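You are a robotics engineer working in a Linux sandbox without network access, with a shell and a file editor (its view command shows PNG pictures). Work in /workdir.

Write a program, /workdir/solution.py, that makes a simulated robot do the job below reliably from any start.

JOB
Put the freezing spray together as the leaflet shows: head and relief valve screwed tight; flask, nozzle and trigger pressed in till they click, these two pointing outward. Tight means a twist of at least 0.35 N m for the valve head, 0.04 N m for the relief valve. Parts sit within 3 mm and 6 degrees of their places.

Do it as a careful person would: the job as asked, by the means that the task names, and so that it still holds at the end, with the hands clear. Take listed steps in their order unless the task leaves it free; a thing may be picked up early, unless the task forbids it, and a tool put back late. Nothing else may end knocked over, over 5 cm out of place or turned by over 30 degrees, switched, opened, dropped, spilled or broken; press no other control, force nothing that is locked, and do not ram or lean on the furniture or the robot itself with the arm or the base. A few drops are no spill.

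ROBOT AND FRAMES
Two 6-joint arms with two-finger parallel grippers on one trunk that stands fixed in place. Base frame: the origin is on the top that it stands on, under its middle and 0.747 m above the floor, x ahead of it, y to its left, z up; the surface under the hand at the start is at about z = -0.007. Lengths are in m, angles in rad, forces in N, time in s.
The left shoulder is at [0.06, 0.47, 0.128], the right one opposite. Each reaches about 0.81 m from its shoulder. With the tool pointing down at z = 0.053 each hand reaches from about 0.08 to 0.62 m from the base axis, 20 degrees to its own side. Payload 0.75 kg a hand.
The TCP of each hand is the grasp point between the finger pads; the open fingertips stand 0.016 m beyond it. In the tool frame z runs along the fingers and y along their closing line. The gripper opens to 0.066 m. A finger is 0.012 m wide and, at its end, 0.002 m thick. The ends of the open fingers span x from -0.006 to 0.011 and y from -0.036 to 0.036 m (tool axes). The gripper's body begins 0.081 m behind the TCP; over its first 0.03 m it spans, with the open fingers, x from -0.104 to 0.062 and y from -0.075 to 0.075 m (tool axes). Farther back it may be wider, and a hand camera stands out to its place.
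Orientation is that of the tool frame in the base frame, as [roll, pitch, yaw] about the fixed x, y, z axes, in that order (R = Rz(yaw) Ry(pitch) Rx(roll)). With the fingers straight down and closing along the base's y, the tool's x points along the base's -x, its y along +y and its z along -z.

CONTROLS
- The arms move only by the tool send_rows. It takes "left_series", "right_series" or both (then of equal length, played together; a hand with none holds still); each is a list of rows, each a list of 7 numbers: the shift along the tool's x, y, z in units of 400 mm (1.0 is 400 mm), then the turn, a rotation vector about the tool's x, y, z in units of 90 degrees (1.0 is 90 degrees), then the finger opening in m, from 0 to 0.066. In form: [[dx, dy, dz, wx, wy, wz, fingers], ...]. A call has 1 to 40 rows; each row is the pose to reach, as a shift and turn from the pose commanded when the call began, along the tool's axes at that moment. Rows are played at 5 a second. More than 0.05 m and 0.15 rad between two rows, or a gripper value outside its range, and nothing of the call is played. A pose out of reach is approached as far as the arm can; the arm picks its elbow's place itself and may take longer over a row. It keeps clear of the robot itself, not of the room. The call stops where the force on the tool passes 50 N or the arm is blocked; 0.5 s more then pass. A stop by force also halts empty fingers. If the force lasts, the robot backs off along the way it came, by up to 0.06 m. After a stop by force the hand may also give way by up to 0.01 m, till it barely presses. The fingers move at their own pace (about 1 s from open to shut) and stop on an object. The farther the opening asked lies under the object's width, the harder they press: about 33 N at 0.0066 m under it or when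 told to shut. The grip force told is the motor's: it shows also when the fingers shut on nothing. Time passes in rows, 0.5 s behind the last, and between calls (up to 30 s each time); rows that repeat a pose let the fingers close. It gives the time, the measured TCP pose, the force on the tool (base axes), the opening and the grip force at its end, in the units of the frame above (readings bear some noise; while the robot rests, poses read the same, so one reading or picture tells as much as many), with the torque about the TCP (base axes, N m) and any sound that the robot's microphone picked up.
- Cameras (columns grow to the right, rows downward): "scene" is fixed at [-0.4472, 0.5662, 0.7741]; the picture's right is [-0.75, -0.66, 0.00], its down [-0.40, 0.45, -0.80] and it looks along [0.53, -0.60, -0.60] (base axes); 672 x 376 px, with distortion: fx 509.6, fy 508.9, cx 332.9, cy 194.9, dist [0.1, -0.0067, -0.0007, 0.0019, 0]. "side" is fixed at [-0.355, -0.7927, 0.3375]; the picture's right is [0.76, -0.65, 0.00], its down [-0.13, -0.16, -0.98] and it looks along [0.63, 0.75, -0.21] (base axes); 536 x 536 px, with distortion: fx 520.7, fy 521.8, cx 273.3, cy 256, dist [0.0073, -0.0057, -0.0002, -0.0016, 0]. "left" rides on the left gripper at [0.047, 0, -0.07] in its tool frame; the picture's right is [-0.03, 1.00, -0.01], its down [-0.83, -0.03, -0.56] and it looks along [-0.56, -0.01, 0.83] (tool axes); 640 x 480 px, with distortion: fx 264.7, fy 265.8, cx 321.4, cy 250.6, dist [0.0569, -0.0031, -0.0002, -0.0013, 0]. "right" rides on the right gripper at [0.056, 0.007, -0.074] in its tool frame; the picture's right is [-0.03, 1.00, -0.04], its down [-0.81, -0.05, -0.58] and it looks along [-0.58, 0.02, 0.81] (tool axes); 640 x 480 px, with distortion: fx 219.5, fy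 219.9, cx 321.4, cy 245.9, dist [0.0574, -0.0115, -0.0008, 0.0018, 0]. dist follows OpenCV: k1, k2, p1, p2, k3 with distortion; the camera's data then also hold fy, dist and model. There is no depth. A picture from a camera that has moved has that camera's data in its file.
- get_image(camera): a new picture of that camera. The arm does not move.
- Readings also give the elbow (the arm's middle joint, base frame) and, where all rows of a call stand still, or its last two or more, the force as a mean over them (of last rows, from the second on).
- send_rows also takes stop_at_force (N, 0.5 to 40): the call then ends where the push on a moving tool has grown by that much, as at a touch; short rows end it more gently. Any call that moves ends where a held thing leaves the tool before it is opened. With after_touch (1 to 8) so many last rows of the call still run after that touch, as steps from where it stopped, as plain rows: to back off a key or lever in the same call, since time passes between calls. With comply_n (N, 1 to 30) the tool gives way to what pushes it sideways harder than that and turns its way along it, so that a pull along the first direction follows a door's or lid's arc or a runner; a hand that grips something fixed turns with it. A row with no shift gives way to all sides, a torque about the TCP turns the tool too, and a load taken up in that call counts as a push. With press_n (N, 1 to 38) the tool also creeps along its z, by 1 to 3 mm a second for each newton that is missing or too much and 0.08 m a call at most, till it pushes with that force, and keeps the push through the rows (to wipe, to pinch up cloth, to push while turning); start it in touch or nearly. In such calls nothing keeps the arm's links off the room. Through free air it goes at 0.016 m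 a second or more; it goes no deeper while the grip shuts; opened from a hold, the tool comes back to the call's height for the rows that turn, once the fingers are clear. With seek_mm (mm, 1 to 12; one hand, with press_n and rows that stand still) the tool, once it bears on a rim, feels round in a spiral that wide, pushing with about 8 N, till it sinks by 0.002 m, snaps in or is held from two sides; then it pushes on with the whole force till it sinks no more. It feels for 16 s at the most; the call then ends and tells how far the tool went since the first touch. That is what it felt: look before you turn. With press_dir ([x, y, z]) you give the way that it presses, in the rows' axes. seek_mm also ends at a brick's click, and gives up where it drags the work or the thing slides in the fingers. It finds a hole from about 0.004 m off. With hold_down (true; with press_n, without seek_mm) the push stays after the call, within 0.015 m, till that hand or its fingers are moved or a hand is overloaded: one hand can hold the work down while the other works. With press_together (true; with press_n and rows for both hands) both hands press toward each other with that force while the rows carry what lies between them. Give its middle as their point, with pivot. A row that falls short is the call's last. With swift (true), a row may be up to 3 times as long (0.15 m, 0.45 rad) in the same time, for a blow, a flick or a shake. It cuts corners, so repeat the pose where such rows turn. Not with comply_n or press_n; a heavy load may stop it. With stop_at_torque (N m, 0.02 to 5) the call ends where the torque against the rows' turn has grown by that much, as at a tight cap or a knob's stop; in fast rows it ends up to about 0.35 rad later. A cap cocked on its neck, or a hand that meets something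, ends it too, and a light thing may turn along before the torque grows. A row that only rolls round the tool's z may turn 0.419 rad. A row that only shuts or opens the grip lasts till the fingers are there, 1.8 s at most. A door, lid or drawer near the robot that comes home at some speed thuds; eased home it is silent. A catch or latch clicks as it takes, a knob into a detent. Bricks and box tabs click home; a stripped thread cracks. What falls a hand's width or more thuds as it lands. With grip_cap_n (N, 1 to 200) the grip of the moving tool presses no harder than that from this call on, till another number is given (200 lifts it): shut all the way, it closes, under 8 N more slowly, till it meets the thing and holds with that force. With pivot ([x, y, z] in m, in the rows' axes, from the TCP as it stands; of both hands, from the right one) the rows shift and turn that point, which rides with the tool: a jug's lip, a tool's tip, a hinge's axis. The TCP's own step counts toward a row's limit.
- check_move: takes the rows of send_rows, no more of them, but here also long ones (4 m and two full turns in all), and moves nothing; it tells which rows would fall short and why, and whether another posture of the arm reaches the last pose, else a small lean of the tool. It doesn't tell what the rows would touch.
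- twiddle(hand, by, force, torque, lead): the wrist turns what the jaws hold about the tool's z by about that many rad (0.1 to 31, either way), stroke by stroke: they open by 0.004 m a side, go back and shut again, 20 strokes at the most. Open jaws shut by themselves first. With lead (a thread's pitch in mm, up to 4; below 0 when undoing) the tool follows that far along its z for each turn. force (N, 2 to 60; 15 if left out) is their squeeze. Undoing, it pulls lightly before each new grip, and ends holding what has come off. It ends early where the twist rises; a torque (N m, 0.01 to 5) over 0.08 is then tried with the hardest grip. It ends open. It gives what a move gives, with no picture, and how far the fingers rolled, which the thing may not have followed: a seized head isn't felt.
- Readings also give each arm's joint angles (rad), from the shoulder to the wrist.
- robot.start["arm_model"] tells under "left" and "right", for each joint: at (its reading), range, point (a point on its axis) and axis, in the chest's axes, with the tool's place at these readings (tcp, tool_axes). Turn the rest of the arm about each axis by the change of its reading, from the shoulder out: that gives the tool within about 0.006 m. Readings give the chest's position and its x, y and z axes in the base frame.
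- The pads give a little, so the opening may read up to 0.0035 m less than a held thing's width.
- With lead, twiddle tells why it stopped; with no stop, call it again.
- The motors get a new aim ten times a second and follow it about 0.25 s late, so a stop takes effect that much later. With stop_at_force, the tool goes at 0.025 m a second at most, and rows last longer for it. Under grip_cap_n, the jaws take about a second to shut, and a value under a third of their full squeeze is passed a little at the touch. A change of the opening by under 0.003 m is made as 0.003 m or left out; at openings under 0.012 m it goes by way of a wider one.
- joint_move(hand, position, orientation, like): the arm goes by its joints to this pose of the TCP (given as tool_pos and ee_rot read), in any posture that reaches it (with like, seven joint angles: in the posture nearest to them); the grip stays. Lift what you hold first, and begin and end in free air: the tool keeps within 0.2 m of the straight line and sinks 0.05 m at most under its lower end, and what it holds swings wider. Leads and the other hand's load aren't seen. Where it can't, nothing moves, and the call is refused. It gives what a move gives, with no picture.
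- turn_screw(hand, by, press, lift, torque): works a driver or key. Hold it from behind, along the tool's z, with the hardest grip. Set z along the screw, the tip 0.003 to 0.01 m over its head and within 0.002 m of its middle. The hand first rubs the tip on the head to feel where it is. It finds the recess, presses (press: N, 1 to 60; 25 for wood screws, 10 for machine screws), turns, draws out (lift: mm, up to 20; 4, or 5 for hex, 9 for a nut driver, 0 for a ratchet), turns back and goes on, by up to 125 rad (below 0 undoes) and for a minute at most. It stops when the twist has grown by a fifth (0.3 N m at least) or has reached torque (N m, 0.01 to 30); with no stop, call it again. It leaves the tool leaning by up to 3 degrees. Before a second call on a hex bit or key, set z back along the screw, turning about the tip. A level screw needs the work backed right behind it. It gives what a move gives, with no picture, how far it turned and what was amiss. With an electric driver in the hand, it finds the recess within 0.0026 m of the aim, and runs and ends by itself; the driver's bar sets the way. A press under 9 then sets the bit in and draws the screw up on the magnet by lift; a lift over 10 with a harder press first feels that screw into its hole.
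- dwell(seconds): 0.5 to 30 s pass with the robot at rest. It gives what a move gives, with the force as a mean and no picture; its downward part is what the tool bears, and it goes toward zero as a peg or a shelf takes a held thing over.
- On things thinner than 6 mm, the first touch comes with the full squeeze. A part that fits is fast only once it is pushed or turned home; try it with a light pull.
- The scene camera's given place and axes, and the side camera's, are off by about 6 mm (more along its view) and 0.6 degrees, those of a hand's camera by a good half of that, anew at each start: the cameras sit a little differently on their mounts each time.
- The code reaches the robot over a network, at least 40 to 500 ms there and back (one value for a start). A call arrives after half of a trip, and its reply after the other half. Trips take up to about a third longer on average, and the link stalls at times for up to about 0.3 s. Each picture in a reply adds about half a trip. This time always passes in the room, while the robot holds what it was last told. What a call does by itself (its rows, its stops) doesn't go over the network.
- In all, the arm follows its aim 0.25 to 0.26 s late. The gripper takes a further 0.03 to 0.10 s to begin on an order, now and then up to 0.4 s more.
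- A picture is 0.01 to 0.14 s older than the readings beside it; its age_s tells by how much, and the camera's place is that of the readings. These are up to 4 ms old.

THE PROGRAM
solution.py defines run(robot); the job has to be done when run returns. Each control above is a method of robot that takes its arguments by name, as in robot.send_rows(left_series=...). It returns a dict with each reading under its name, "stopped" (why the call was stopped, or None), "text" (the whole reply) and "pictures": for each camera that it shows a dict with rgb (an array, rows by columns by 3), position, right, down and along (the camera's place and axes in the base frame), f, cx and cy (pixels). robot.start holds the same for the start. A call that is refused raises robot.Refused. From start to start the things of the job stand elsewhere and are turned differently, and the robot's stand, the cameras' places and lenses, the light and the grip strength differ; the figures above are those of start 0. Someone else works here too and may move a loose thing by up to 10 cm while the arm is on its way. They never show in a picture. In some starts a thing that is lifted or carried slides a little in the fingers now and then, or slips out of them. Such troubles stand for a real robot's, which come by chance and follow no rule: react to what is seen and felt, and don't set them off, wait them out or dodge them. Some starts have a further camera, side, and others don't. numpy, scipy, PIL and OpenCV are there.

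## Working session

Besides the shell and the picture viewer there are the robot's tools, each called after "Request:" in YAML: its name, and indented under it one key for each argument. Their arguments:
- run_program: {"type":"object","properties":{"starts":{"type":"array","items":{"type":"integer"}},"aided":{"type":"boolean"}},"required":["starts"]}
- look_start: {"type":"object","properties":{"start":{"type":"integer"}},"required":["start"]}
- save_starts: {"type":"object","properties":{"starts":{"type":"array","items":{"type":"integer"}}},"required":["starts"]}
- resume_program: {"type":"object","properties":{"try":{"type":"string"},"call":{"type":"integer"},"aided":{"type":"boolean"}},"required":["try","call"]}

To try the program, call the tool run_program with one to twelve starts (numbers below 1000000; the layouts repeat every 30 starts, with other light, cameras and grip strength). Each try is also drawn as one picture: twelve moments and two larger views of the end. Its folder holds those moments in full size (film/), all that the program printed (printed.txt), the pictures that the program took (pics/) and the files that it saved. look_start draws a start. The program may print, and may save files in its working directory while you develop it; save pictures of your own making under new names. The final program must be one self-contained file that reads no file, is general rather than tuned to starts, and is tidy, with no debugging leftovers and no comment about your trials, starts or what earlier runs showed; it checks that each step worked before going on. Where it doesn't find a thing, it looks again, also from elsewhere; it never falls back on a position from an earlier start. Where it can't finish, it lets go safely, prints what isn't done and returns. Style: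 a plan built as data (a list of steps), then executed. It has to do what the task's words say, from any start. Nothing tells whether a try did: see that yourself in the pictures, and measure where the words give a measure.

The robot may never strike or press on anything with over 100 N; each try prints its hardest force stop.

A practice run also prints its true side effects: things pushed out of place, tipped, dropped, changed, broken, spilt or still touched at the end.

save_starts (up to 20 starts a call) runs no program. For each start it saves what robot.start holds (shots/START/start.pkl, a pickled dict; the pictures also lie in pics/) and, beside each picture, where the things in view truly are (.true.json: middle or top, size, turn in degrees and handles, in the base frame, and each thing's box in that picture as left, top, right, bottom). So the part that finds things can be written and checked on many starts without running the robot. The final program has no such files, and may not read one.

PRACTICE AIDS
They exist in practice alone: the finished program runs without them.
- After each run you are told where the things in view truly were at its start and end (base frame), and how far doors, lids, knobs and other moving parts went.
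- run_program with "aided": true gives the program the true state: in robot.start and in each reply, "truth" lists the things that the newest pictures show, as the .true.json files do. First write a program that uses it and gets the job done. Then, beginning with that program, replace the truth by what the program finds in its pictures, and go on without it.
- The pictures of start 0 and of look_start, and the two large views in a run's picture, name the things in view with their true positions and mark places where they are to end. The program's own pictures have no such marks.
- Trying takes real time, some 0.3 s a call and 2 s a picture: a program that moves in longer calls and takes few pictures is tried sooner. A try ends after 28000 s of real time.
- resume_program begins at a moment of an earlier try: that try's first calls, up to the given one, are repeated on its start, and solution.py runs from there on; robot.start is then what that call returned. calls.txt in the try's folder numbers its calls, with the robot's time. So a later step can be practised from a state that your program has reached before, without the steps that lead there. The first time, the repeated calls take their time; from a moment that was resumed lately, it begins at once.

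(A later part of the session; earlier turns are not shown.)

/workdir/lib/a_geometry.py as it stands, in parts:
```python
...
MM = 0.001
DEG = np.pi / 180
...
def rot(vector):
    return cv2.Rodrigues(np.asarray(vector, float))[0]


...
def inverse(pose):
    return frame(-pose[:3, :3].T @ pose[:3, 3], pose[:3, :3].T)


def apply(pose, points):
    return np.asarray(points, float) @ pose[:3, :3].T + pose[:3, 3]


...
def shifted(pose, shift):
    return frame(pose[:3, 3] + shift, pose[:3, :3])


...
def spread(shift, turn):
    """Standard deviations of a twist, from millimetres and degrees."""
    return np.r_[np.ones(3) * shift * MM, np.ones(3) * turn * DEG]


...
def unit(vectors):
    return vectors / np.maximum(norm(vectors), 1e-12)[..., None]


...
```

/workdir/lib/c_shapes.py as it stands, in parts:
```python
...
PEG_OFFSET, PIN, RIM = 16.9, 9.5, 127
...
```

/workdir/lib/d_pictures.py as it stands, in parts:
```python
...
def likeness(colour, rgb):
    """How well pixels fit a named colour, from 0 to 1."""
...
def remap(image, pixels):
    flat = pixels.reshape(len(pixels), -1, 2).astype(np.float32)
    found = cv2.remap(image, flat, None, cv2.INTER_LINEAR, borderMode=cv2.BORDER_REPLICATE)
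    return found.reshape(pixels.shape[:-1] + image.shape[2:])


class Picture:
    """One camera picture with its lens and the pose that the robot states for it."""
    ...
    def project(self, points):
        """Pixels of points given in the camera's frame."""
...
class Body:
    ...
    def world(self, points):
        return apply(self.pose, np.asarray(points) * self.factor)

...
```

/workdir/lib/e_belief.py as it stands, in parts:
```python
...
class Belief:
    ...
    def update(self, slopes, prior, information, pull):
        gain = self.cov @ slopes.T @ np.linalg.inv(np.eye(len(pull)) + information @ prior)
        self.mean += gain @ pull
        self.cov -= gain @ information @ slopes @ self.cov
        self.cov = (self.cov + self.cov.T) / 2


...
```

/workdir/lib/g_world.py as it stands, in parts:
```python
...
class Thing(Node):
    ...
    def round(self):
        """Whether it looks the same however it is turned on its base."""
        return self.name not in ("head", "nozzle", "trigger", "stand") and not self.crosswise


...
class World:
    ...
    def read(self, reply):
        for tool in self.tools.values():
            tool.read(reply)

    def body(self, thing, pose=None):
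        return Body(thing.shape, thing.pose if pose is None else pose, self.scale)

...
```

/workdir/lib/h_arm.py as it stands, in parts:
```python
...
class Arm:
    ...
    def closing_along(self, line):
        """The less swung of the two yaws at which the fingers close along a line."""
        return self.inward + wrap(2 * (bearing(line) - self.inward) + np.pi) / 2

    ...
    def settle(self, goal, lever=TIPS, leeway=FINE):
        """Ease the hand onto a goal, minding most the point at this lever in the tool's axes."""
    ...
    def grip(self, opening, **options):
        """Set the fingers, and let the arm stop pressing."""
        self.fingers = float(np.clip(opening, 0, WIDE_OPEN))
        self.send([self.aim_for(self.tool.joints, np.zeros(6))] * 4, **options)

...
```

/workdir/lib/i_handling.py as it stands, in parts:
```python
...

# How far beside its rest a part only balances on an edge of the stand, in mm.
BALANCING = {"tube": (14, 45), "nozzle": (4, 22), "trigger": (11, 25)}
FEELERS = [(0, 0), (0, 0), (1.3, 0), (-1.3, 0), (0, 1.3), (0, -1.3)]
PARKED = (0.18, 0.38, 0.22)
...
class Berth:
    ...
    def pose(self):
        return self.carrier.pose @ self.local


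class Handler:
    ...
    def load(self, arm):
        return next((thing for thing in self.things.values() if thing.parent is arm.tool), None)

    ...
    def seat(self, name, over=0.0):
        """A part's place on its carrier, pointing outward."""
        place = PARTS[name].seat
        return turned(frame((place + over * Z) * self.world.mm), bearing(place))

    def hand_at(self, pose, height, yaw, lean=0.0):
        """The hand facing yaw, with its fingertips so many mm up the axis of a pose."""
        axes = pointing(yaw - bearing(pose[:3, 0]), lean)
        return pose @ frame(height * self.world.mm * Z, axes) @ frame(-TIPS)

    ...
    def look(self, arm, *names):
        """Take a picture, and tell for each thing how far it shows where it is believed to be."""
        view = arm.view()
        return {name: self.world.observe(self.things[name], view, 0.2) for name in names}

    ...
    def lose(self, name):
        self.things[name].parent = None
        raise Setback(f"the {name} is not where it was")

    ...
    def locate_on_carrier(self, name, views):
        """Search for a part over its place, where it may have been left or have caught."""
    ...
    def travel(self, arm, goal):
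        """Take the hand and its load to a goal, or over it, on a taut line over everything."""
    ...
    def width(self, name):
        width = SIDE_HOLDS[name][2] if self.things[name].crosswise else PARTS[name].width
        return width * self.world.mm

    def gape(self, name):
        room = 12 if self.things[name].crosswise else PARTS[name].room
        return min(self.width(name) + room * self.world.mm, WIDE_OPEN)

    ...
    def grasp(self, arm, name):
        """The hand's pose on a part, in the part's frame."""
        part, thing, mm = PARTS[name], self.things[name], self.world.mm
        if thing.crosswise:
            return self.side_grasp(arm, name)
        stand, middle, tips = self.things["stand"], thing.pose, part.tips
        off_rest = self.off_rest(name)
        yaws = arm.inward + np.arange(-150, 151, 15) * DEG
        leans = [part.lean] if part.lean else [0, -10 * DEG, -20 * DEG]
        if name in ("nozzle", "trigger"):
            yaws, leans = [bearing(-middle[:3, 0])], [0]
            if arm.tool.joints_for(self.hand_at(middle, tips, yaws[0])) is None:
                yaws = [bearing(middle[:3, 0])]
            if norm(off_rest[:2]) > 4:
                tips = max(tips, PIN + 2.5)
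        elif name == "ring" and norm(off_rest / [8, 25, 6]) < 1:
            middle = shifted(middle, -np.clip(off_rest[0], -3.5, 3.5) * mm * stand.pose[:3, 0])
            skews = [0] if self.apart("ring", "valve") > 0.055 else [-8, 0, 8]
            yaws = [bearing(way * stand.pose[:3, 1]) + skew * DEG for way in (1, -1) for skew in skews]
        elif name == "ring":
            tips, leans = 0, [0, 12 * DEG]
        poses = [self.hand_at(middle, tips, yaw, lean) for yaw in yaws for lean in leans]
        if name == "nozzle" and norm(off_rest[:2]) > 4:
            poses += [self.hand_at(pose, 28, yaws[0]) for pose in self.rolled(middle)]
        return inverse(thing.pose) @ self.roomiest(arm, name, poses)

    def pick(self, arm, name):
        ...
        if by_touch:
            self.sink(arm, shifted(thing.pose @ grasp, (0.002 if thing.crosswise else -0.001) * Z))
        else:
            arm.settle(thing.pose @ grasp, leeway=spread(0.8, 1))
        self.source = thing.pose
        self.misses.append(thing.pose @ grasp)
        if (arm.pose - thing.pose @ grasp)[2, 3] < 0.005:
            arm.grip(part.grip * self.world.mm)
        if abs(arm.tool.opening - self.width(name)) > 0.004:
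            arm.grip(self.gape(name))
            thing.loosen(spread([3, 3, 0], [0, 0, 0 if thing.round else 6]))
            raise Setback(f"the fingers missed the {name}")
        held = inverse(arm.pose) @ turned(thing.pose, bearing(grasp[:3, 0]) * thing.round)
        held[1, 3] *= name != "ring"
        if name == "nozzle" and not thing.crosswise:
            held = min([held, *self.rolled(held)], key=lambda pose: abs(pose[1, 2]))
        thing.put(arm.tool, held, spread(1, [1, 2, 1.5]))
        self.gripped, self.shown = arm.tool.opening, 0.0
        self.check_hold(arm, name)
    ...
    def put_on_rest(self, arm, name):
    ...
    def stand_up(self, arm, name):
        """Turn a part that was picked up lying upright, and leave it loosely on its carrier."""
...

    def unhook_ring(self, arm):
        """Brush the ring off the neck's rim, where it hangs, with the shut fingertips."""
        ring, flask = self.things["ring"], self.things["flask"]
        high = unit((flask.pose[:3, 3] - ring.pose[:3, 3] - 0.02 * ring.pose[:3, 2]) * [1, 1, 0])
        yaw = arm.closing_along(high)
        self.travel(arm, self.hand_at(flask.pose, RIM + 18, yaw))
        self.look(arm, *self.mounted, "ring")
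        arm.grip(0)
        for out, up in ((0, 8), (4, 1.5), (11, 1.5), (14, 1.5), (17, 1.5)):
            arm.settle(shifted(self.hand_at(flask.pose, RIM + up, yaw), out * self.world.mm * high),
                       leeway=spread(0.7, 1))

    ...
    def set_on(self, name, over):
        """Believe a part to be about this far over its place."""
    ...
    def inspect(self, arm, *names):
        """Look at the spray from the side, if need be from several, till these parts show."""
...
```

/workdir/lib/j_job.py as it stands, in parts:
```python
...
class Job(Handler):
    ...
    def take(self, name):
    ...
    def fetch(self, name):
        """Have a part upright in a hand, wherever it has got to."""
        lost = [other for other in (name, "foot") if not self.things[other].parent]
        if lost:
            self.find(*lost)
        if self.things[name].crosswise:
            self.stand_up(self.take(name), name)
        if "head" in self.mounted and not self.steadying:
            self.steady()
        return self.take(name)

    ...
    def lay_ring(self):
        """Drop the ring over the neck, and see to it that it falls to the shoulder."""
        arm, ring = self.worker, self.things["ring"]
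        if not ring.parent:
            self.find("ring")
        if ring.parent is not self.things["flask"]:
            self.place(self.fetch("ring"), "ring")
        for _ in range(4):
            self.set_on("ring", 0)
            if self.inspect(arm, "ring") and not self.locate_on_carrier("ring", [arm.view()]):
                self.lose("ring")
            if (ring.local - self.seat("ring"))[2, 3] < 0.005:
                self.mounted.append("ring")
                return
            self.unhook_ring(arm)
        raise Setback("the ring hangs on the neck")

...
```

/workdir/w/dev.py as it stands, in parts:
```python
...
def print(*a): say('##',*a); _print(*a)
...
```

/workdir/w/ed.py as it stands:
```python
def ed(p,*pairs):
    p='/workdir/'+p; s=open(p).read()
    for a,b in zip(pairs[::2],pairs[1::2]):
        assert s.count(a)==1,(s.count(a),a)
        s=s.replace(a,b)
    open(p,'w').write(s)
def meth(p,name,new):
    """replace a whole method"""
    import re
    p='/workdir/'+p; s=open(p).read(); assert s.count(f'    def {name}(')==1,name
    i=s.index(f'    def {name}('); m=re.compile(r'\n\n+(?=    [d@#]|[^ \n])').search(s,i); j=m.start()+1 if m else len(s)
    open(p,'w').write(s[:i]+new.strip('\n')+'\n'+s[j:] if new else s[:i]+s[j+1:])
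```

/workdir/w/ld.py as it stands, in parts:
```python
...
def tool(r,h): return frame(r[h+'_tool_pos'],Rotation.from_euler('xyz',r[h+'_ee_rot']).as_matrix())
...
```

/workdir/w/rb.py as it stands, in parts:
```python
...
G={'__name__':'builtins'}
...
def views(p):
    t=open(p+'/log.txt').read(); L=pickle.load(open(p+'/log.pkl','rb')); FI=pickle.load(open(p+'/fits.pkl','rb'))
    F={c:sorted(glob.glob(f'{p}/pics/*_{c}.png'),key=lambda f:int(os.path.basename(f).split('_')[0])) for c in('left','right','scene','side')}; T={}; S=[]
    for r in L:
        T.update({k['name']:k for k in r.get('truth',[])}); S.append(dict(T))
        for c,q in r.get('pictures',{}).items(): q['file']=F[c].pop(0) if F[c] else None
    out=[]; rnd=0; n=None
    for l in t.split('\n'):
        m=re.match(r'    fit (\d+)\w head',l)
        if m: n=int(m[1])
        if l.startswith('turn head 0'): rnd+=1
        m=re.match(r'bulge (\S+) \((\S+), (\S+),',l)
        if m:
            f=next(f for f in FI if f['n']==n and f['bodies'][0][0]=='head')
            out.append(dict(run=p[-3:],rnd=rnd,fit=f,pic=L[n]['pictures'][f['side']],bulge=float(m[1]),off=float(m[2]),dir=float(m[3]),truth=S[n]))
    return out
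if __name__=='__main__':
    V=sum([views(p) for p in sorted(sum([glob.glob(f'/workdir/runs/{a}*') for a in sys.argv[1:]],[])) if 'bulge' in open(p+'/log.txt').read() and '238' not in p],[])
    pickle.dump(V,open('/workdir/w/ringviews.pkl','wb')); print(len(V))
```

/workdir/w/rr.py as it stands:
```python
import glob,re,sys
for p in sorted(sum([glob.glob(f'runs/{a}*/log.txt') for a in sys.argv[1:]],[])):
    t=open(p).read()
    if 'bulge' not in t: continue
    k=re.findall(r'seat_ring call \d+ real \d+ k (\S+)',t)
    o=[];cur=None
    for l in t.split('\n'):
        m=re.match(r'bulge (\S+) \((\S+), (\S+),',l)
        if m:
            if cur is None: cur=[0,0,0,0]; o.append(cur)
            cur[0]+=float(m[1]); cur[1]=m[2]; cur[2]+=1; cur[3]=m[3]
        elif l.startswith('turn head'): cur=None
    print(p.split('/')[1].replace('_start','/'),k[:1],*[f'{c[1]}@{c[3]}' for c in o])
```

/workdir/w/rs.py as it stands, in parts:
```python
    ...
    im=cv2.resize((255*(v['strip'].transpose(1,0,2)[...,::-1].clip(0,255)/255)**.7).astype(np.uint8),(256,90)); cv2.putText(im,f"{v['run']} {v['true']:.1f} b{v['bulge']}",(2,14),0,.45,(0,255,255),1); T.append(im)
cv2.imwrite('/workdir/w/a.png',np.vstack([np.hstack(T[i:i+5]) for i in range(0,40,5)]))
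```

```bash
cd /workdir && export OMP_NUM_THREADS=1 OPENBLAS_NUM_THREADS=1; cat > /tmp/e3.py <<'EOF'
import sys; sys.path.insert(0,'/workdir/w')
from ed import *
ed('lib/i_handling.py','''        if abs(arm.tool.opening - self.width(name)) > 0.004:
            arm.grip(self.gape(name))
''','''        aside = abs((inverse(arm.pose) @ thing.pose @ grasp)[0, 3]) * (name in ON_PEGS and not by_touch)
        if abs(arm.tool.opening - self.width(name)) > 0.004 or aside > 0.0022:
            arm.grip(self.gape(name))
''','''# How far beside its rest''','''ON_PEGS = ("nozzle", "trigger")
# How far beside its rest''')
s=open('lib/i_handling.py').read().replace('name in ("nozzle", "trigger")','name in ON_PEGS'); open('lib/i_handling.py','w').write(s)
ed('lib/j_job.py','''            self.stand_up(self.take(name), name)
''','''            self.stand_up(self.take(name), name)
        elif name in ON_PEGS and isinstance(self.things[name].parent, Tool):
            self.put_on_rest(self.take(name), name)  # held as it is, it has failed to go on
''')
EOF
python /tmp/e3.py; cat > w/rim.py <<'EOF'
# orange on the neck's rim in the views after the ring was dropped
import sys; sys.path.insert(0,'/workdir/w')
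from rb import *; globals().update({k:v for k,v in G.items() if not k.startswith('__')})
TL=[]
for p in sorted(sum([glob.glob(f'/workdir/runs/{a}*') for a in sys.argv[1:]],[])):
    t=open(p+'/log.txt').read()
    if 'seen ring' not in t or not os.path.exists(p+'/fits.pkl'): continue
    L=pickle.load(open(p+'/log.pkl','rb')); FI=pickle.load(open(p+'/fits.pkl','rb'))
    F={c:sorted(glob.glob(f'{p}/pics/*_{c}.png'),key=lambda f:int(os.path.basename(f).split('_')[0])) for c in('left','right','scene','side')}
    for r in L:
        for c,q in r.get('pictures',{}).items(): q['file']=F[c].pop(0) if F[c] else None
    n=None; sup=None
    for l in t.split('\n'):
        m=re.match(r'    fit (\d+)\w flask',l)
        if m: n=int(m[1])
        m=re.match(r'    fit (\d+)\w ring (\S+ \S+)',l)
        if m: sup=m[2]
        if l.startswith('seen ring'):
            f=next(f for f in FI if f['n']==n and f['bodies'][0][0]=='flask'); q=L[n]['pictures'][f['side']]
            P=Picture(dict(q,rgb=cv2.imread(q['file'])[...,::-1]),f['cast']); _,H,k=f['bodies'][0]; k=k*MM if k>.1 else k
            a=np.arange(0,360,5)*DEG; px=P.project(apply(inverse(f['camera'])@H,np.c_[13.6*np.cos(a),13.6*np.sin(a),0*a+RIM]*k))
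            o=likeness('orange',remap(P.rgb,px)); print(p[-12:],n,sup,f'rim {o.mean():.2f} {(o>.5).sum()}',re.sub(' +',' ',l[9:90]))
            if o.mean()>.005:
                c=px.mean(0); s=2; im=cv2.warpAffine(P.rgb[...,::-1].clip(0,255).astype(np.uint8),np.array([[s,0,100-s*c[0]],[0,s,90-s*c[1]]]),(200,200))
                for u in px[::3]: cv2.circle(im,tuple(int(v) for v in (u-c)*s+[100,90]),1,(255,255,0),-1)
                cv2.putText(im,f'{p[-3:]} {n} {o.mean():.2f}',(2,12),0,.45,(0,255,255),1); TL.append(im)
while len(TL)%6: TL.append(0*TL[0])
cv2.imwrite('/workdir/w/a.png',np.vstack([np.hstack(TL[i:i+6]) for i in range(0,len(TL),6)]))
EOF
python w/rim.py 078 08 092
```

```text
078_start130 197 sup0.78 seen0.57 rim 0.00 0 [-1.1 1.4 1.4]t4 / ring[ 0.1 -1. -1.4]y97t0 
078_start131 268 sup0.91 seen0.68 rim 0.17 12 [-0. 0.4 11.3]t32 / ring[-0.7 -1.9 21.6]y69t0 
078_start131 299 sup0.86 seen0.32 rim 0.00 0 [ 0.7 -1.3 0. ]t3 / ring[-1.5 1.7 -0.4]y69t0 
078_start132 233 sup0.89 seen0.54 rim 0.00 0 [-0.5 1.7 0.7]t3 / ring[-0. -1.4 -0.9]y134t0 
078_start133 226 sup0.96 seen0.53 rim 0.00 0 [-0.6 0.8 -0.2]t3 / ring[ 1. -1. -1.9]y88t0 
078_start134 175 sup0.86 seen0.55 rim 0.00 0 [-1.7 -1.2 0.8]t3 / ring[-0.4 2.2 -0.9]y127t0 
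078_start135 184 sup0.83 seen0.57 rim 0.00 0 [-1.4 -1.2 1.9]t4 / ring[-0.3 2.2 -0.9]y70t0 
078_start138 188 sup0.82 seen0.68 rim 0.00 0 [-0.4 -0.8 10.8]t28 / ring[ 0. 0. 19.6]y105t0 
078_start138 210 sup0.76 seen0.45 rim 0.00 0 [-0.1 -1.3 1.2]t4 / ring[-2.4 1.4 -0.4]y105t0 
078_start141 172 sup0.90 seen0.58 rim 0.00 0 [-1.8 -0.5 -0.2]t3 / ring[ 2.2 -0.2 -1.4]y59t0 
081_start157 182 sup0.00 seen0.38 rim 0.00 0 [ 0. 0. -0.]t0 / ring[ -46.3 59.8 -106.4]y-113t0 {'ring'}
081_start160 196 sup0.92 seen0.58 rim 0.00 0 [-1.7 1.2 1.1]t4 / ring[ 0.2 -1. -1.4]y99t0 
081_start161 198 sup0.83 seen0.73 rim 0.13 10 [-0.7 0.7 11.7]t34 / ring[ 0. -2.2 21.6]y64t0 
081_start161 228 sup0.90 seen0.46 rim 0.00 0 [-0.2 -1.2 0.7]t3 / ring[-0. 2.2 -0.4]y64t0 
081_start164 192 sup0.95 seen0.49 rim 0.00 0 [-0.1 1.2 -0.9]t3 / ring[ 2. -1.1 -0.9]y125t0 
081_start166 169 sup0.96 seen0.51 rim 0.00 0 [-0.2 1.5 0.3]t2 / ring[ 0.2 -2. -1.4]y97t0 
081_start171 200 sup0.95 seen0.52 rim 0.00 0 [-0.5 1.7 0.3]t2 / ring[-0.1 -2.2 -1.4]y60t0 
081_start173 199 sup0.82 seen0.60 rim 0.00 0 [-1.8 -1.2 2.3]t5 / ring[-1.5 1.6 -0.9]y107t0 
081_start176 188 sup0.96 seen0.56 rim 0.00 0 [-1. 1. -0.9]t2 / ring[ 2. -1. -0.9]y90t0 Traceback (most recent call last):
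  File "/workdir/w/rim.py", line 6, in <module>
    t=open(p+'/log.txt').read()
      ~~~~^^^^^^^^^^^^^^
FileNotFoundError: [Errno 2] No such file or directory: '/workdir/runs/082_start0/log.txt'
```

```bash
cd /workdir && export OMP_NUM_THREADS=1 OPENBLAS_NUM_THREADS=1; sed -i "s/if o.mean()>.005:/if o.mean()>.005 or re.search(r' (19|2\\\\d)\\\\.\\\\d\\\\]y',l):/" w/rim.py; python w/rim.py 078 081 085 092 | grep -v "rim 0.00 0 .*\-[01].[49]\]y"
```

```text
078_start131 268 sup0.91 seen0.68 rim 0.17 12 [-0. 0.4 11.3]t32 / ring[-0.7 -1.9 21.6]y69t0 
078_start138 188 sup0.82 seen0.68 rim 0.00 0 [-0.4 -0.8 10.8]t28 / ring[ 0. 0. 19.6]y105t0 
081_start157 182 sup0.00 seen0.38 rim 0.00 0 [ 0. 0. -0.]t0 / ring[ -46.3 59.8 -106.4]y-113t0 {'ring'}
081_start161 198 sup0.83 seen0.73 rim 0.13 10 [-0.7 0.7 11.7]t34 / ring[ 0. -2.2 21.6]y64t0 
085_start191 183 sup0.93 seen0.67 rim 0.19 14 [-0.2 0.5 11.6]t32 / ring[-0.4 -0.9 21.6]y69t0 
092_start216 235 sup0.85 seen0.63 rim 0.23 17 [ 0.4 -0.6 11.2]t32 / ring[ 0. 2. 21.6]y90t0 
092_start238 209 sup0.76 seen0.30 rim 0.50 36 [-0. 0.8 -1. ]t9 / ring[ 8.5 1.1 24.1]y-103t0 
092_start239 218 sup0.67 seen0.43 rim 0.49 36 [1.2 3.2 2.9]t17 / ring[ 4.8 -7.2 26.1]y88t0 grep: warning: stray \ before -
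```

View /workdir/w/a.png

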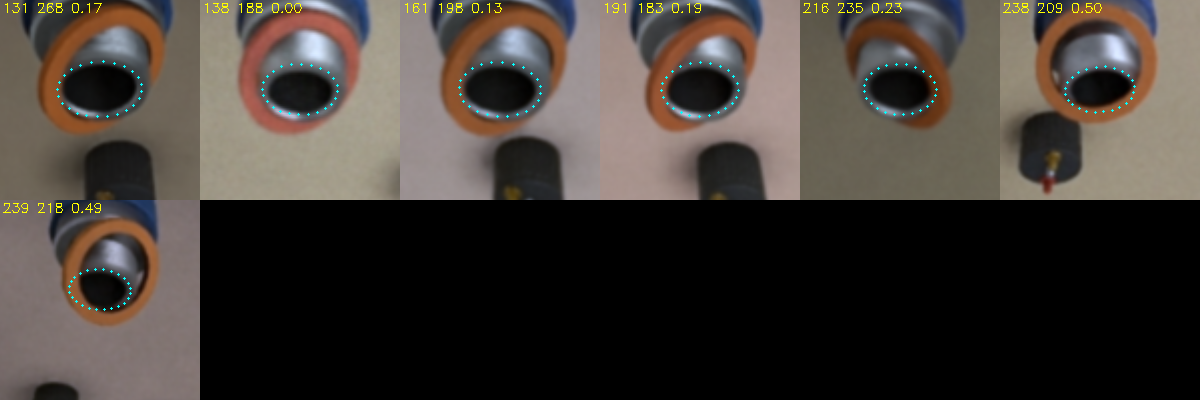

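```bash
cd /workdir && grep -n "class View" -A14 lib/*.py | cut -d- -f3- ; cat w/rt.py; python w/rr.py 08 092 2>/dev/null || python w/rr.py 081 085 092 | cut -c1-400
```

```text
lib/g_world.py:48:class View:
    """A hand camera's picture with the readings at which it was taken."""

    def __init__(self, camera, reply, data):
        self.camera, self.reply, self.picture = camera, reply, Picture(data, camera.cast)


class World:
    """The places of the things and of the hands, kept up to date from the hands' pictures."""

    SIGHT = 0.42

    def __init__(self, start):
        self.belief = belief = Belief()
        self.size = belief.add([0.04])
# ring offset through each re-tightening
import glob,re,sys,pickle,numpy as np
def off(T):
    t,f,h=T['seal ring'],T['spray flask'],T['valve head']
    o=np.array(h['centre'][:2])*.6+.4*np.array(f['centre'][:2])
    c=(np.array(t['corners'])[:,:2]-o)*1000; s=np.linalg.lstsq(np.c_[2*c,np.ones(4)],(c**2).sum(1),rcond=None)[0]
    return np.linalg.norm((s[:2]+2*(t['centre'][:2]-o)*1000)/3)
def rounds(p):
    t=open(p+'/log.txt').read(); L=pickle.load(open(p+'/log.pkl','rb')); T={}; S=[]
    for x in L: T.update({k['name']:k for k in x.get('truth',[])}); S.append(dict(T))
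    c0=int(re.search(r'^  (\d+) t',t,re.M)[1])-1; R=[]; n=0
    for l in t.split('\n'):
        m=re.match(r'  (\d+) t',l)
        if m: n=int(m[1])-c0
        m=re.match(r'turn head (\S+): (\S+)',l)
        if m:
            if m[1]=='0': R.append([])
            if R: R[-1].append((int(m[1]),int(m[2]),off(S[n]),S[n]['valve head']['yaw']-S[n]['spray flask']['yaw']))
        m=re.match(r'bulge (\S+) \((\S+),',l)
        if m and R: R[-1].append((99,float(m[1]),float(m[2]),0))
    return R
if __name__=='__main__':
  for p in sorted(sum([glob.glob(f'runs/{a}*') for a in sys.argv[1:]],[])):
    for r in rounds(p)[:4]:
        e=[x for x in r if x[0]==99]; r=[x for x in r if x[0]!=99][:12]
        if e: print(p[-3:],*[f"{'E' if x[0]<0 else ''}{(x[3]-r[-1][3]+180)%360-180:.0f}:{x[2]*10:.0f}" for x in r],'->',f'{np.mean([x[2] for x in e])*10:.0f}')
081/160 ['0.970'] 3.9@-164 2.1@168 4.9@160 2.7@-169 1.9@168
081/161 ['0.955'] 3.7@-179 2.9@173 2.1@141
081/164 ['0.971'] 3.4@122 4.7@143 2.2@146 2.4@149 1.2@65
081/166 ['0.942'] 3.4@107 3.0@114 1.3@126 1.3@136
081/173 ['0.931'] 3.4@164 2.3@159
081/176 ['0.952'] 2.4@157 1.8@180
085/187 ['0.929'] 3.4@-25 3.2@-70 3.0@-73 3.4@-60 0.8@99 1.0@-17
085/191 ['0.952'] 1.5@-55 3.3@-72 3.0@-159 3.1@-161 3.2@-160 2.1@174
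085/196 ['0.940'] 3.4@153 4.0@138 3.0@131 1.8@176 1.7@179
085/197 ['0.996'] 2.6@-178 1.4@-97 2.5@-116
085/201 ['0.920'] 0.8@-175 3.3@150 4.0@136 3.2@76 1.3@64
085/202 ['0.972'] 3.1@-85 4.2@-139 3.0@-176 2.5@-157 4.0@136 4.2@123 1.2@107
085/205 ['0.944'] 3.6@107 2.8@71 3.5@31 1.9@54
085/207 ['0.924'] 2.7@49 4.8@53 2.4@35 2.7@25 2.6@42 3.4@33 2.3@-21 2.6@-28 3.6@-57 3.2@-110 1.3@-125 2.2@-6 2.0@29 1.4@23
092/213 ['0.975'] 3.6@-54 1.2@-7
092/214 ['0.982'] 3.1@178 4.4@154 2.7@131
092/216 ['0.963'] 3.6@-57 2.1@-58
092/219 ['0.958'] 4.5@-115 2.1@-149 5.1@178 2.8@136 3.4@122 1.8@134
092/229 ['0.963'] 3.5@79 2.9@104 2.2@68
092/234 ['0.925'] 1.3@-126 4.8@-144 4.5@-139 4.0@-150 4.8@-158 4.1@-153 4.6@-169 4.6@-168 3.6@-163 4.5@-176 4.4@179 3.6@173 4.5@172 3.7@166 3.7@169 4.1@156 4.7@161 4.7@159 4.8@161 4.7@161 3.4@151 4.3@144 4.4@144 3.3@151 3.7@137 3.6@138 3.7@136 3.9@139 3.3@125 4.2@120 4.0@121 3.9@117 3.9@115 4.0@116 3.8@105 4.0@102 3.6@103 3.6@93 3.4@90 3.7@88 4.6@80 3.6@77 4.0@73 4.4@60 4.4@52 3.5@58 4.8@37 4.9@38
092/238 ['0.940'] 1319.7@-86
092/239 ['0.984'] 4.0@0 3.1@-72 4.3@-134 1.8@-20
```

```bash
cd /workdir && export OMP_NUM_THREADS=1 OPENBLAS_NUM_THREADS=1; cat > /tmp/e4.py <<'EOF'
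import sys; sys.path.insert(0,'/workdir/w')
from ed import *
ed('lib/g_world.py','''Picture(data, camera.cast)


class World''','''Picture(data, camera.cast)

    def colours(self, points):
        return remap(self.picture.rgb, self.picture.project(apply(inverse(self.camera.pose), points)))


class World''')
meth('lib/i_handling.py','unhook_ring','''
    def ring_hook(self, arm):
        """Look whether the ring hangs on the neck's rim, and tell toward which side."""
        ring, flask = self.things["ring"], self.things["flask"]
        self.set_on("ring", 0)
        unseen, view = self.inspect(arm, "ring"), arm.view()
        covered = likeness("orange", view.colours(self.world.body(flask).world(13.6 * AROUND + RIM * Z)))
        lying = (ring.local - self.seat("ring"))[2, 3] < 0.005
        if covered.mean() > 0.06 and (unseen or lying):
            return unit(flask.pose[:3, :3] @ (covered @ AROUND))
        if unseen and not self.locate_on_carrier("ring", [view]):
            self.lose("ring")
        if (ring.local - self.seat("ring"))[2, 3] < 0.005:
            return None
        return unit((flask.pose[:3, 3] - ring.pose[:3, 3] - 0.02 * ring.pose[:3, 2]) * [1, 1, 0])

    def unhook_ring(self, arm, side):
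        """Brush the ring off the rim with the shut fingertips."""
        flask, yaw = self.things["flask"], arm.closing_along(side)
        self.travel(arm, self.hand_at(flask.pose, RIM + 18, yaw))
        self.look(arm, *self.mounted)
        arm.grip(0)
        for out, up in ((0, 8), (4, 1.5), (11, 1.5), (14, 1.5), (17, 1.5)):
            arm.settle(shifted(self.hand_at(flask.pose, RIM + up, yaw), out * self.world.mm * side),
                       leeway=spread(0.7, 1))
''')
ed('lib/j_job.py','''            self.set_on("ring", 0)
            if self.inspect(arm, "ring") and not self.locate_on_carrier("ring", [arm.view()]):
                self.lose("ring")
            if (ring.local - self.seat("ring"))[2, 3] < 0.005:
                self.mounted.append("ring")
                return
            self.unhook_ring(arm)
''','''            side = self.ring_hook(arm)
            if side is None:
                self.mounted.append("ring")
                return
            self.unhook_ring(arm, side)
''')
ed('lib/i_handling.py','''FEELERS =''','''AROUND = np.array([rot(angle * DEG * Z) @ X for angle in range(0, 360, 4)])
FEELERS =''')
EOF
python /tmp/e4.py; cat > w/rref.py <<'EOF'
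# the ring's colour while it lies open on the shoulder, per run
import sys; sys.path.insert(0,'/workdir/w')
from rb import *; globals().update({k:v for k,v in G.items() if not k.startswith('__')})
REF={}
for p in sorted(sum([glob.glob(f'/workdir/runs/{a}*') for a in sys.argv[1:]],[])):
    t=open(p+'/log.txt').read()
    if 'bulge' not in t: continue
    L=pickle.load(open(p+'/log.pkl','rb')); FI=pickle.load(open(p+'/fits.pkl','rb'))
    F={c:sorted(glob.glob(f'{p}/pics/*_{c}.png'),key=lambda f:int(os.path.basename(f).split('_')[0])) for c in('left','right','scene','side')}
    for r in L:
        for c,q in r.get('pictures',{}).items(): q['file']=F[c].pop(0) if F[c] else None
    n=int(re.findall(r'    fit (\d+)\w ring',t[:t.index('seen tube')])[-1])
    f=next(f for f in FI if f['n']==n and f['bodies'][0][0]=='ring'); q=L[n]['pictures'][f['side']]
    P=Picture(dict(q,rgb=cv2.imread(q['file'])[...,::-1]),f['cast']); _,H,k=f['bodies'][0]; k=k*MM if k>.1 else k
    c=remap(P.rgb,P.project(apply(inverse(f['camera'])@H,(20.4*AROUND+4.5*Z)*k))); o=likeness('orange',c)
    REF[p[-3:]]=np.median(c[o>.5],0); print(p[-3:],REF[p[-3:]].round(),(o>.5).mean().round(2),(REF[p[-3:]]@[.8,-1,.2]).round())
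pickle.dump(REF,open('/workdir/w/ringref.pkl','wb'))
EOF
python w/rref.py 081 085 092 | paste - - -; python - <<'EOF'
import pickle,numpy as np
V=pickle.load(open('/workdir/w/ringstrips.pkl','rb'))
for r in sorted({v['run'] for v in V}):
    S=np.concatenate([v['strip'].reshape(-1,3) for v in V if v['run']==r]); b=S[np.log((S[:,2]+8)/(S[:,0]+8))>.5]; b=np.median(b,0); w=np.cross([1,1,1],b); print(r,b.round(),(w/-w[1]).round(2),end=' | ')
print(V[0]['cam'],V[1]['cam'])
EOF
```

```text
160 [91. 53. 32.] 0.74 27.0	161 [90. 51. 22.] 0.71 25.0	164 [127.  74.  25.] 0.81 33.0
166 [130.  69.   7.] 0.66 37.0	173 [123.  81.  25.] 0.78 23.0	176 [99. 61. 13.] 0.62 21.0
187 [100.  56.  30.] 0.72 29.0	191 [109.  58.  35.] 0.62 36.0	196 [118.  73.  25.] 0.8 26.0
197 [117.  71.  35.] 0.83 30.0	201 [99. 50. 25.] 0.71 34.0	202 [92. 52. 27.] 0.87 27.0
205 [101.  52.  25.] 0.82 34.0	207 [100.  60.  17.] 0.69 23.0	213 [120.  68.  16.] 0.86 31.0
214 [96. 59. 14.] 0.68 21.0	216 [100.  54.  25.] 0.7 31.0	219 [86. 41. 22.] 0.66 32.0
229 [93. 62. 26.] 0.81 18.0	234 [98. 54. 21.] 0.63 28.0	238 [142.  87.  53.] 0.7 38.0
239 [120.  76.  40.] 0.6 28.0		
160 [24. 37. 62.] [ 0.66 -1.    0.34] | 161 [29. 43. 75.] [ 0.69 -1.    0.31] | 164 [20. 35. 57.] [ 0.6 -1.   0.4] | 166 [28. 42. 78.] [ 0.72 -1.    0.28] | 173 [39. 57. 95.] [ 0.68 -1.    0.32] | 176 [18. 33. 54.] [ 0.6 -1.   0.4] | 187 [17. 24. 47.] [ 0.76 -1.    0.24] | 191 [30. 50. 77.] [ 0.58 -1.    0.42] | 196 [21. 38. 61.] [ 0.57 -1.    0.43] | 197 [31. 59. 92.] [ 0.55 -1.    0.45] | 201 [28. 41. 70.] [ 0.7 -1.   0.3] | 202 [24. 43. 72.] [ 0.6 -1.   0.4] | 205 [23. 34. 52.] [ 0.62 -1.    0.38] | 207 [26. 39. 67.] [ 0.68 -1.    0.32] | 213 [33. 51. 93.] [ 0.7 -1.   0.3] | 214 [23. 38. 68.] [ 0.67 -1.    0.33] | 216 [31. 44. 77.] [ 0.72 -1.    0.28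] | 219 [17. 28. 52.] [ 0.69 -1.    0.31] | 229 [23. 35. 60.] [ 0.69 -1.    0.31] | 234 [17. 27. 45.] [ 0.62 -1.    0.38] | 239 [28. 40. 64.] [ 0.67 -1.    0.33] | [-39.42734685  66.30360057 146.1645156 ] [-37.08283055  64.6643522  146.41747567]
```

```bash
cd /workdir && export OMP_NUM_THREADS=1 OPENBLAS_NUM_THREADS=1; cat > w/rm.py <<'EOF'
import pickle,numpy as np,cv2
V=pickle.load(open('/workdir/w/ringstrips.pkl','rb')); REF=pickle.load(open('/workdir/w/ringref.pkl','rb')); RAD=np.arange(19,34,.25); ANG=np.radians(np.arange(-76,77,2))
R={}
for v in V:
    if v['run']!='234' or v['rnd']<4: R.setdefault((v['run'],v['rnd']),[]).append(v)
w=np.array([.85,-1,.15])
def thick(v):
    s=cv2.blur(v['strip']@w,(1,3)); return (np.clip(s/(REF[v['run']]@w)-.1,0,.9)/.9)[:,(RAD>=22)&(RAD<32)].sum(1)*.25
def rvis(v):
    c=v['cam']; return 25.5-4.3*(np.hypot(*c[:2])*np.cos(ANG)-25.5)/c[2]
if __name__=='__main__':
    K=sorted(R,key=lambda k:R[k][0]['true']); K=[k for k in K if R[k][0]['true']<3.45]; print(len(K)); T=[]
    for k in K:
        im=np.full((90,240,3),255,np.uint8); d=np.radians(R[k][0]['dir'])
        for y in range(24,31): cv2.line(im,(0,int(90-(y-23.5)*14)),(240,int(90-(y-23.5)*14)),(220,220,220))
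        for v in R[k]:
            a=(v['az']+ANG-d+np.pi)%(2*np.pi)/(2*np.pi)*240; m=abs(ANG)<1.1
            for x,r0,t in zip(a[m],rvis(v)[m],thick(v)[m]): cv2.line(im,(int(x),int(90-(r0-23.5)*14)),(int(x),int(90-(r0+t-23.5)*14)),(0,80,220),2 if t>.15 else 1)
        cv2.putText(im,f"{k[0]} {v['true']:.1f} b{sum(v['bulge'] for v in R[k]):.1f}",(2,12),0,.45,(0,0,0),1); im[:,0]=0; T.append(im)
    while len(T)%7: T.append(0*T[0])
    cv2.imwrite('/workdir/w/a.png',np.vstack([np.hstack(T[i:i+7]) for i in range(0,len(T),7)]))
EOF
python w/rm.py
```

```text
69
```

View /workdir/w/a.png

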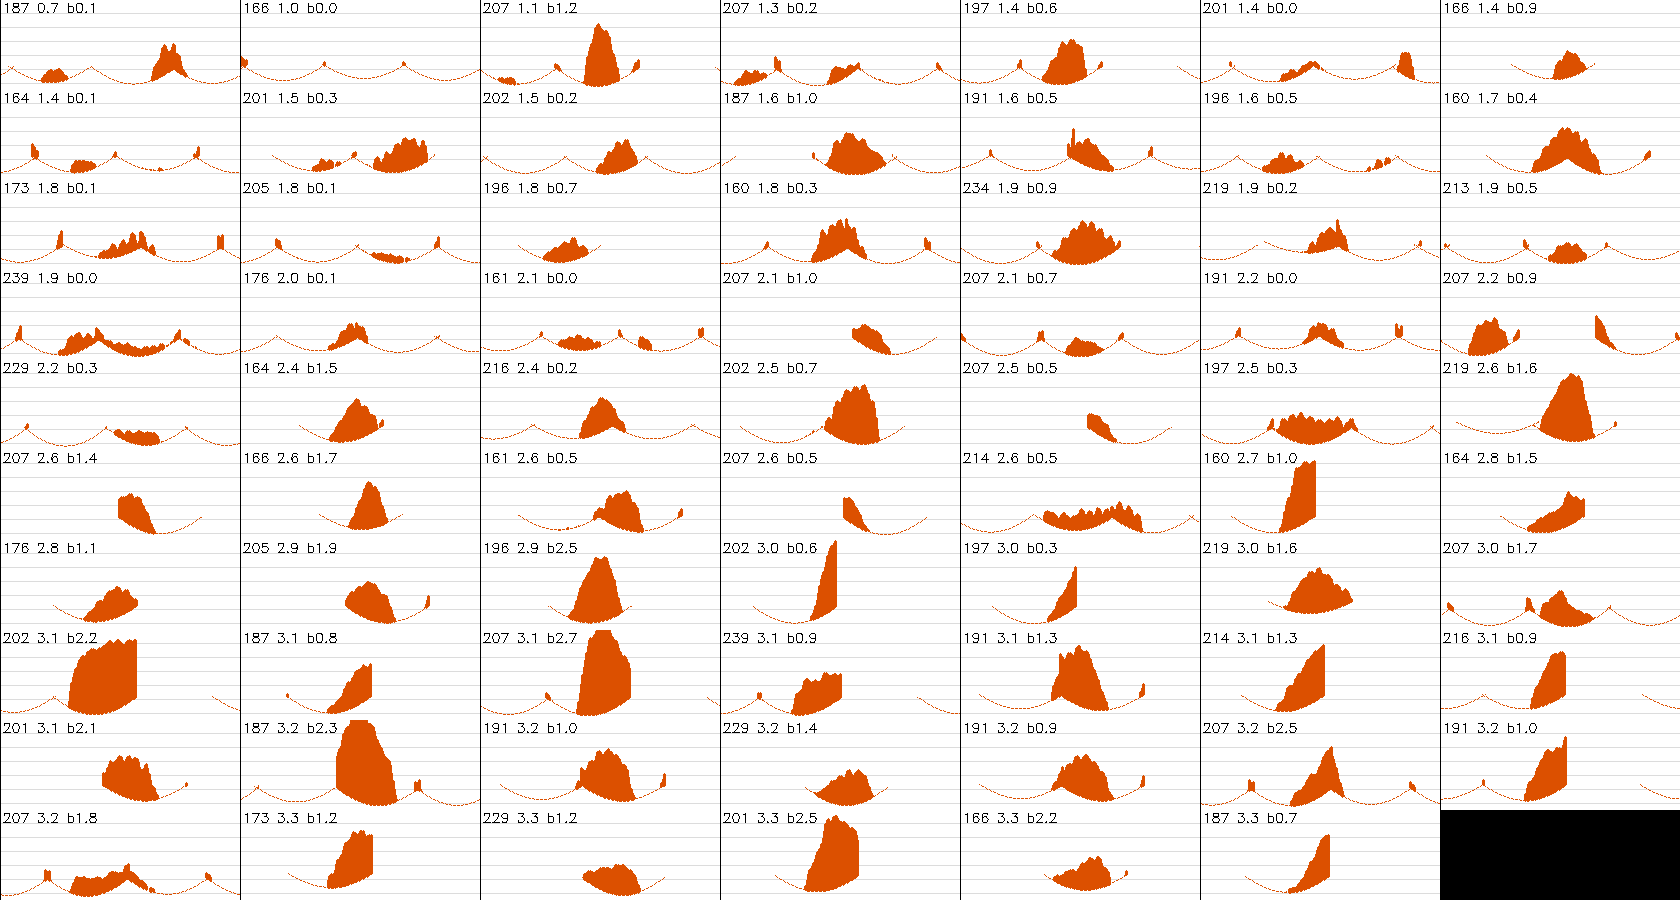

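```bash
cd /workdir && export OMP_NUM_THREADS=1 OPENBLAS_NUM_THREADS=1; cat > /tmp/rm2.py <<'EOF'
import sys; sys.path.insert(0,'/workdir/w')
from rm import *
from scipy.ndimage import grey_opening
o=[]
for k in sorted(R,key=lambda k:R[k][0]['true']):
    z=0; cut=False
    for v in R[k]:
        t=thick(v); m=abs(ANG)<1.06; t=np.interp(ANG,ANG[abs(ANG)<.9],t[abs(ANG)<.9])
        z+=((np.clip((t-.1)/.4,0,1)*2.5+t)*np.exp(1j*(v['az']+ANG)))[m].sum()*np.radians(2)/np.pi
    d=np.radians(v['dir']); cov=all(any(abs((v['az']-d-x+np.pi)%(2*np.pi)-np.pi)<1.1 for v in R[k]) for x in(-.7,0,.7))
    o.append(f"{k[0]}:{v['true']:.1f}/{abs(z):.1f}{'' if cov else '+'}")
print(*o)
EOF
python /tmp/rm2.py
```

```text
187:0.7/0.5 166:1.0/0.0 207:1.1/1.4 207:1.3/0.5 197:1.4/1.5+ 201:1.4/0.2 166:1.4/0.9 164:1.4/0.5 201:1.5/1.6 202:1.5/1.2 187:1.6/1.9 191:1.6/1.2 196:1.6/0.8 160:1.7/2.1 173:1.8/1.1 205:1.8/0.5 196:1.8/1.1+ 160:1.8/1.7 234:1.9/2.1 219:1.9/1.2 213:1.9/1.0 239:1.9/1.5 176:2.0/0.9 161:2.1/0.9 207:2.1/1.0+ 207:2.1/0.9 191:2.2/0.9 207:2.2/0.9+ 229:2.2/1.0 164:2.4/1.6+ 216:2.4/1.4 202:2.5/2.3 207:2.5/0.7+ 197:2.5/1.9 219:2.6/2.4 207:2.6/1.1+ 166:2.6/1.3 161:2.6/1.5 207:2.6/0.6+ 214:2.6/2.2 160:2.7/1.5+ 164:2.8/1.6+ 176:2.8/1.5+ 205:2.9/1.6+ 196:2.9/2.2 202:3.0/1.0+ 197:3.0/0.8+ 219:3.0/2.1 207:3.0/1.5 202:3.1/3.3+ 187:3.1/1.3+ 207:3.1/2.8 239:3.1/1.6+ 191:3.1/2.2 214:3.1/1.7+ 216:3.1/1.3+ 201:3.1/1.9+ 187:3.2/3.2 191:3.2/2.0 229:3.2/1.7 191:3.2/1.9 207:3.2/1.6 191:3.2/1.6+ 207:3.2/1.8 173:3.3/1.7+ 229:3.3/1.7+ 201:3.3/2.5+ 166:3.3/1.6 187:3.3/1.1+ 219:3.5/1.9 164:3.5/1.9 196:3.5/2.7 187:3.6/1.7+ 202:3.7/3.3 196:3.7/2.3+ 205:3.7/1.8 213:3.7/2.1+ 205:3.8/0.4+ 207:3.8/1.4+ 161:3.8/2.0+ 239:3.8/1.6 164:3.9/2.8+ 160:4.0/2.5+ 201:4.0/2.8 239:4.1/3.0 160:4.1/1.4+ 214:4.2/2.2+ 202:4.2/3.7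 202:4.4/3.4 219:4.4/2.9 234:4.4/3.6 234:4.6/3.6 207:4.8/1.3+ 219:5.0/1.6+
```

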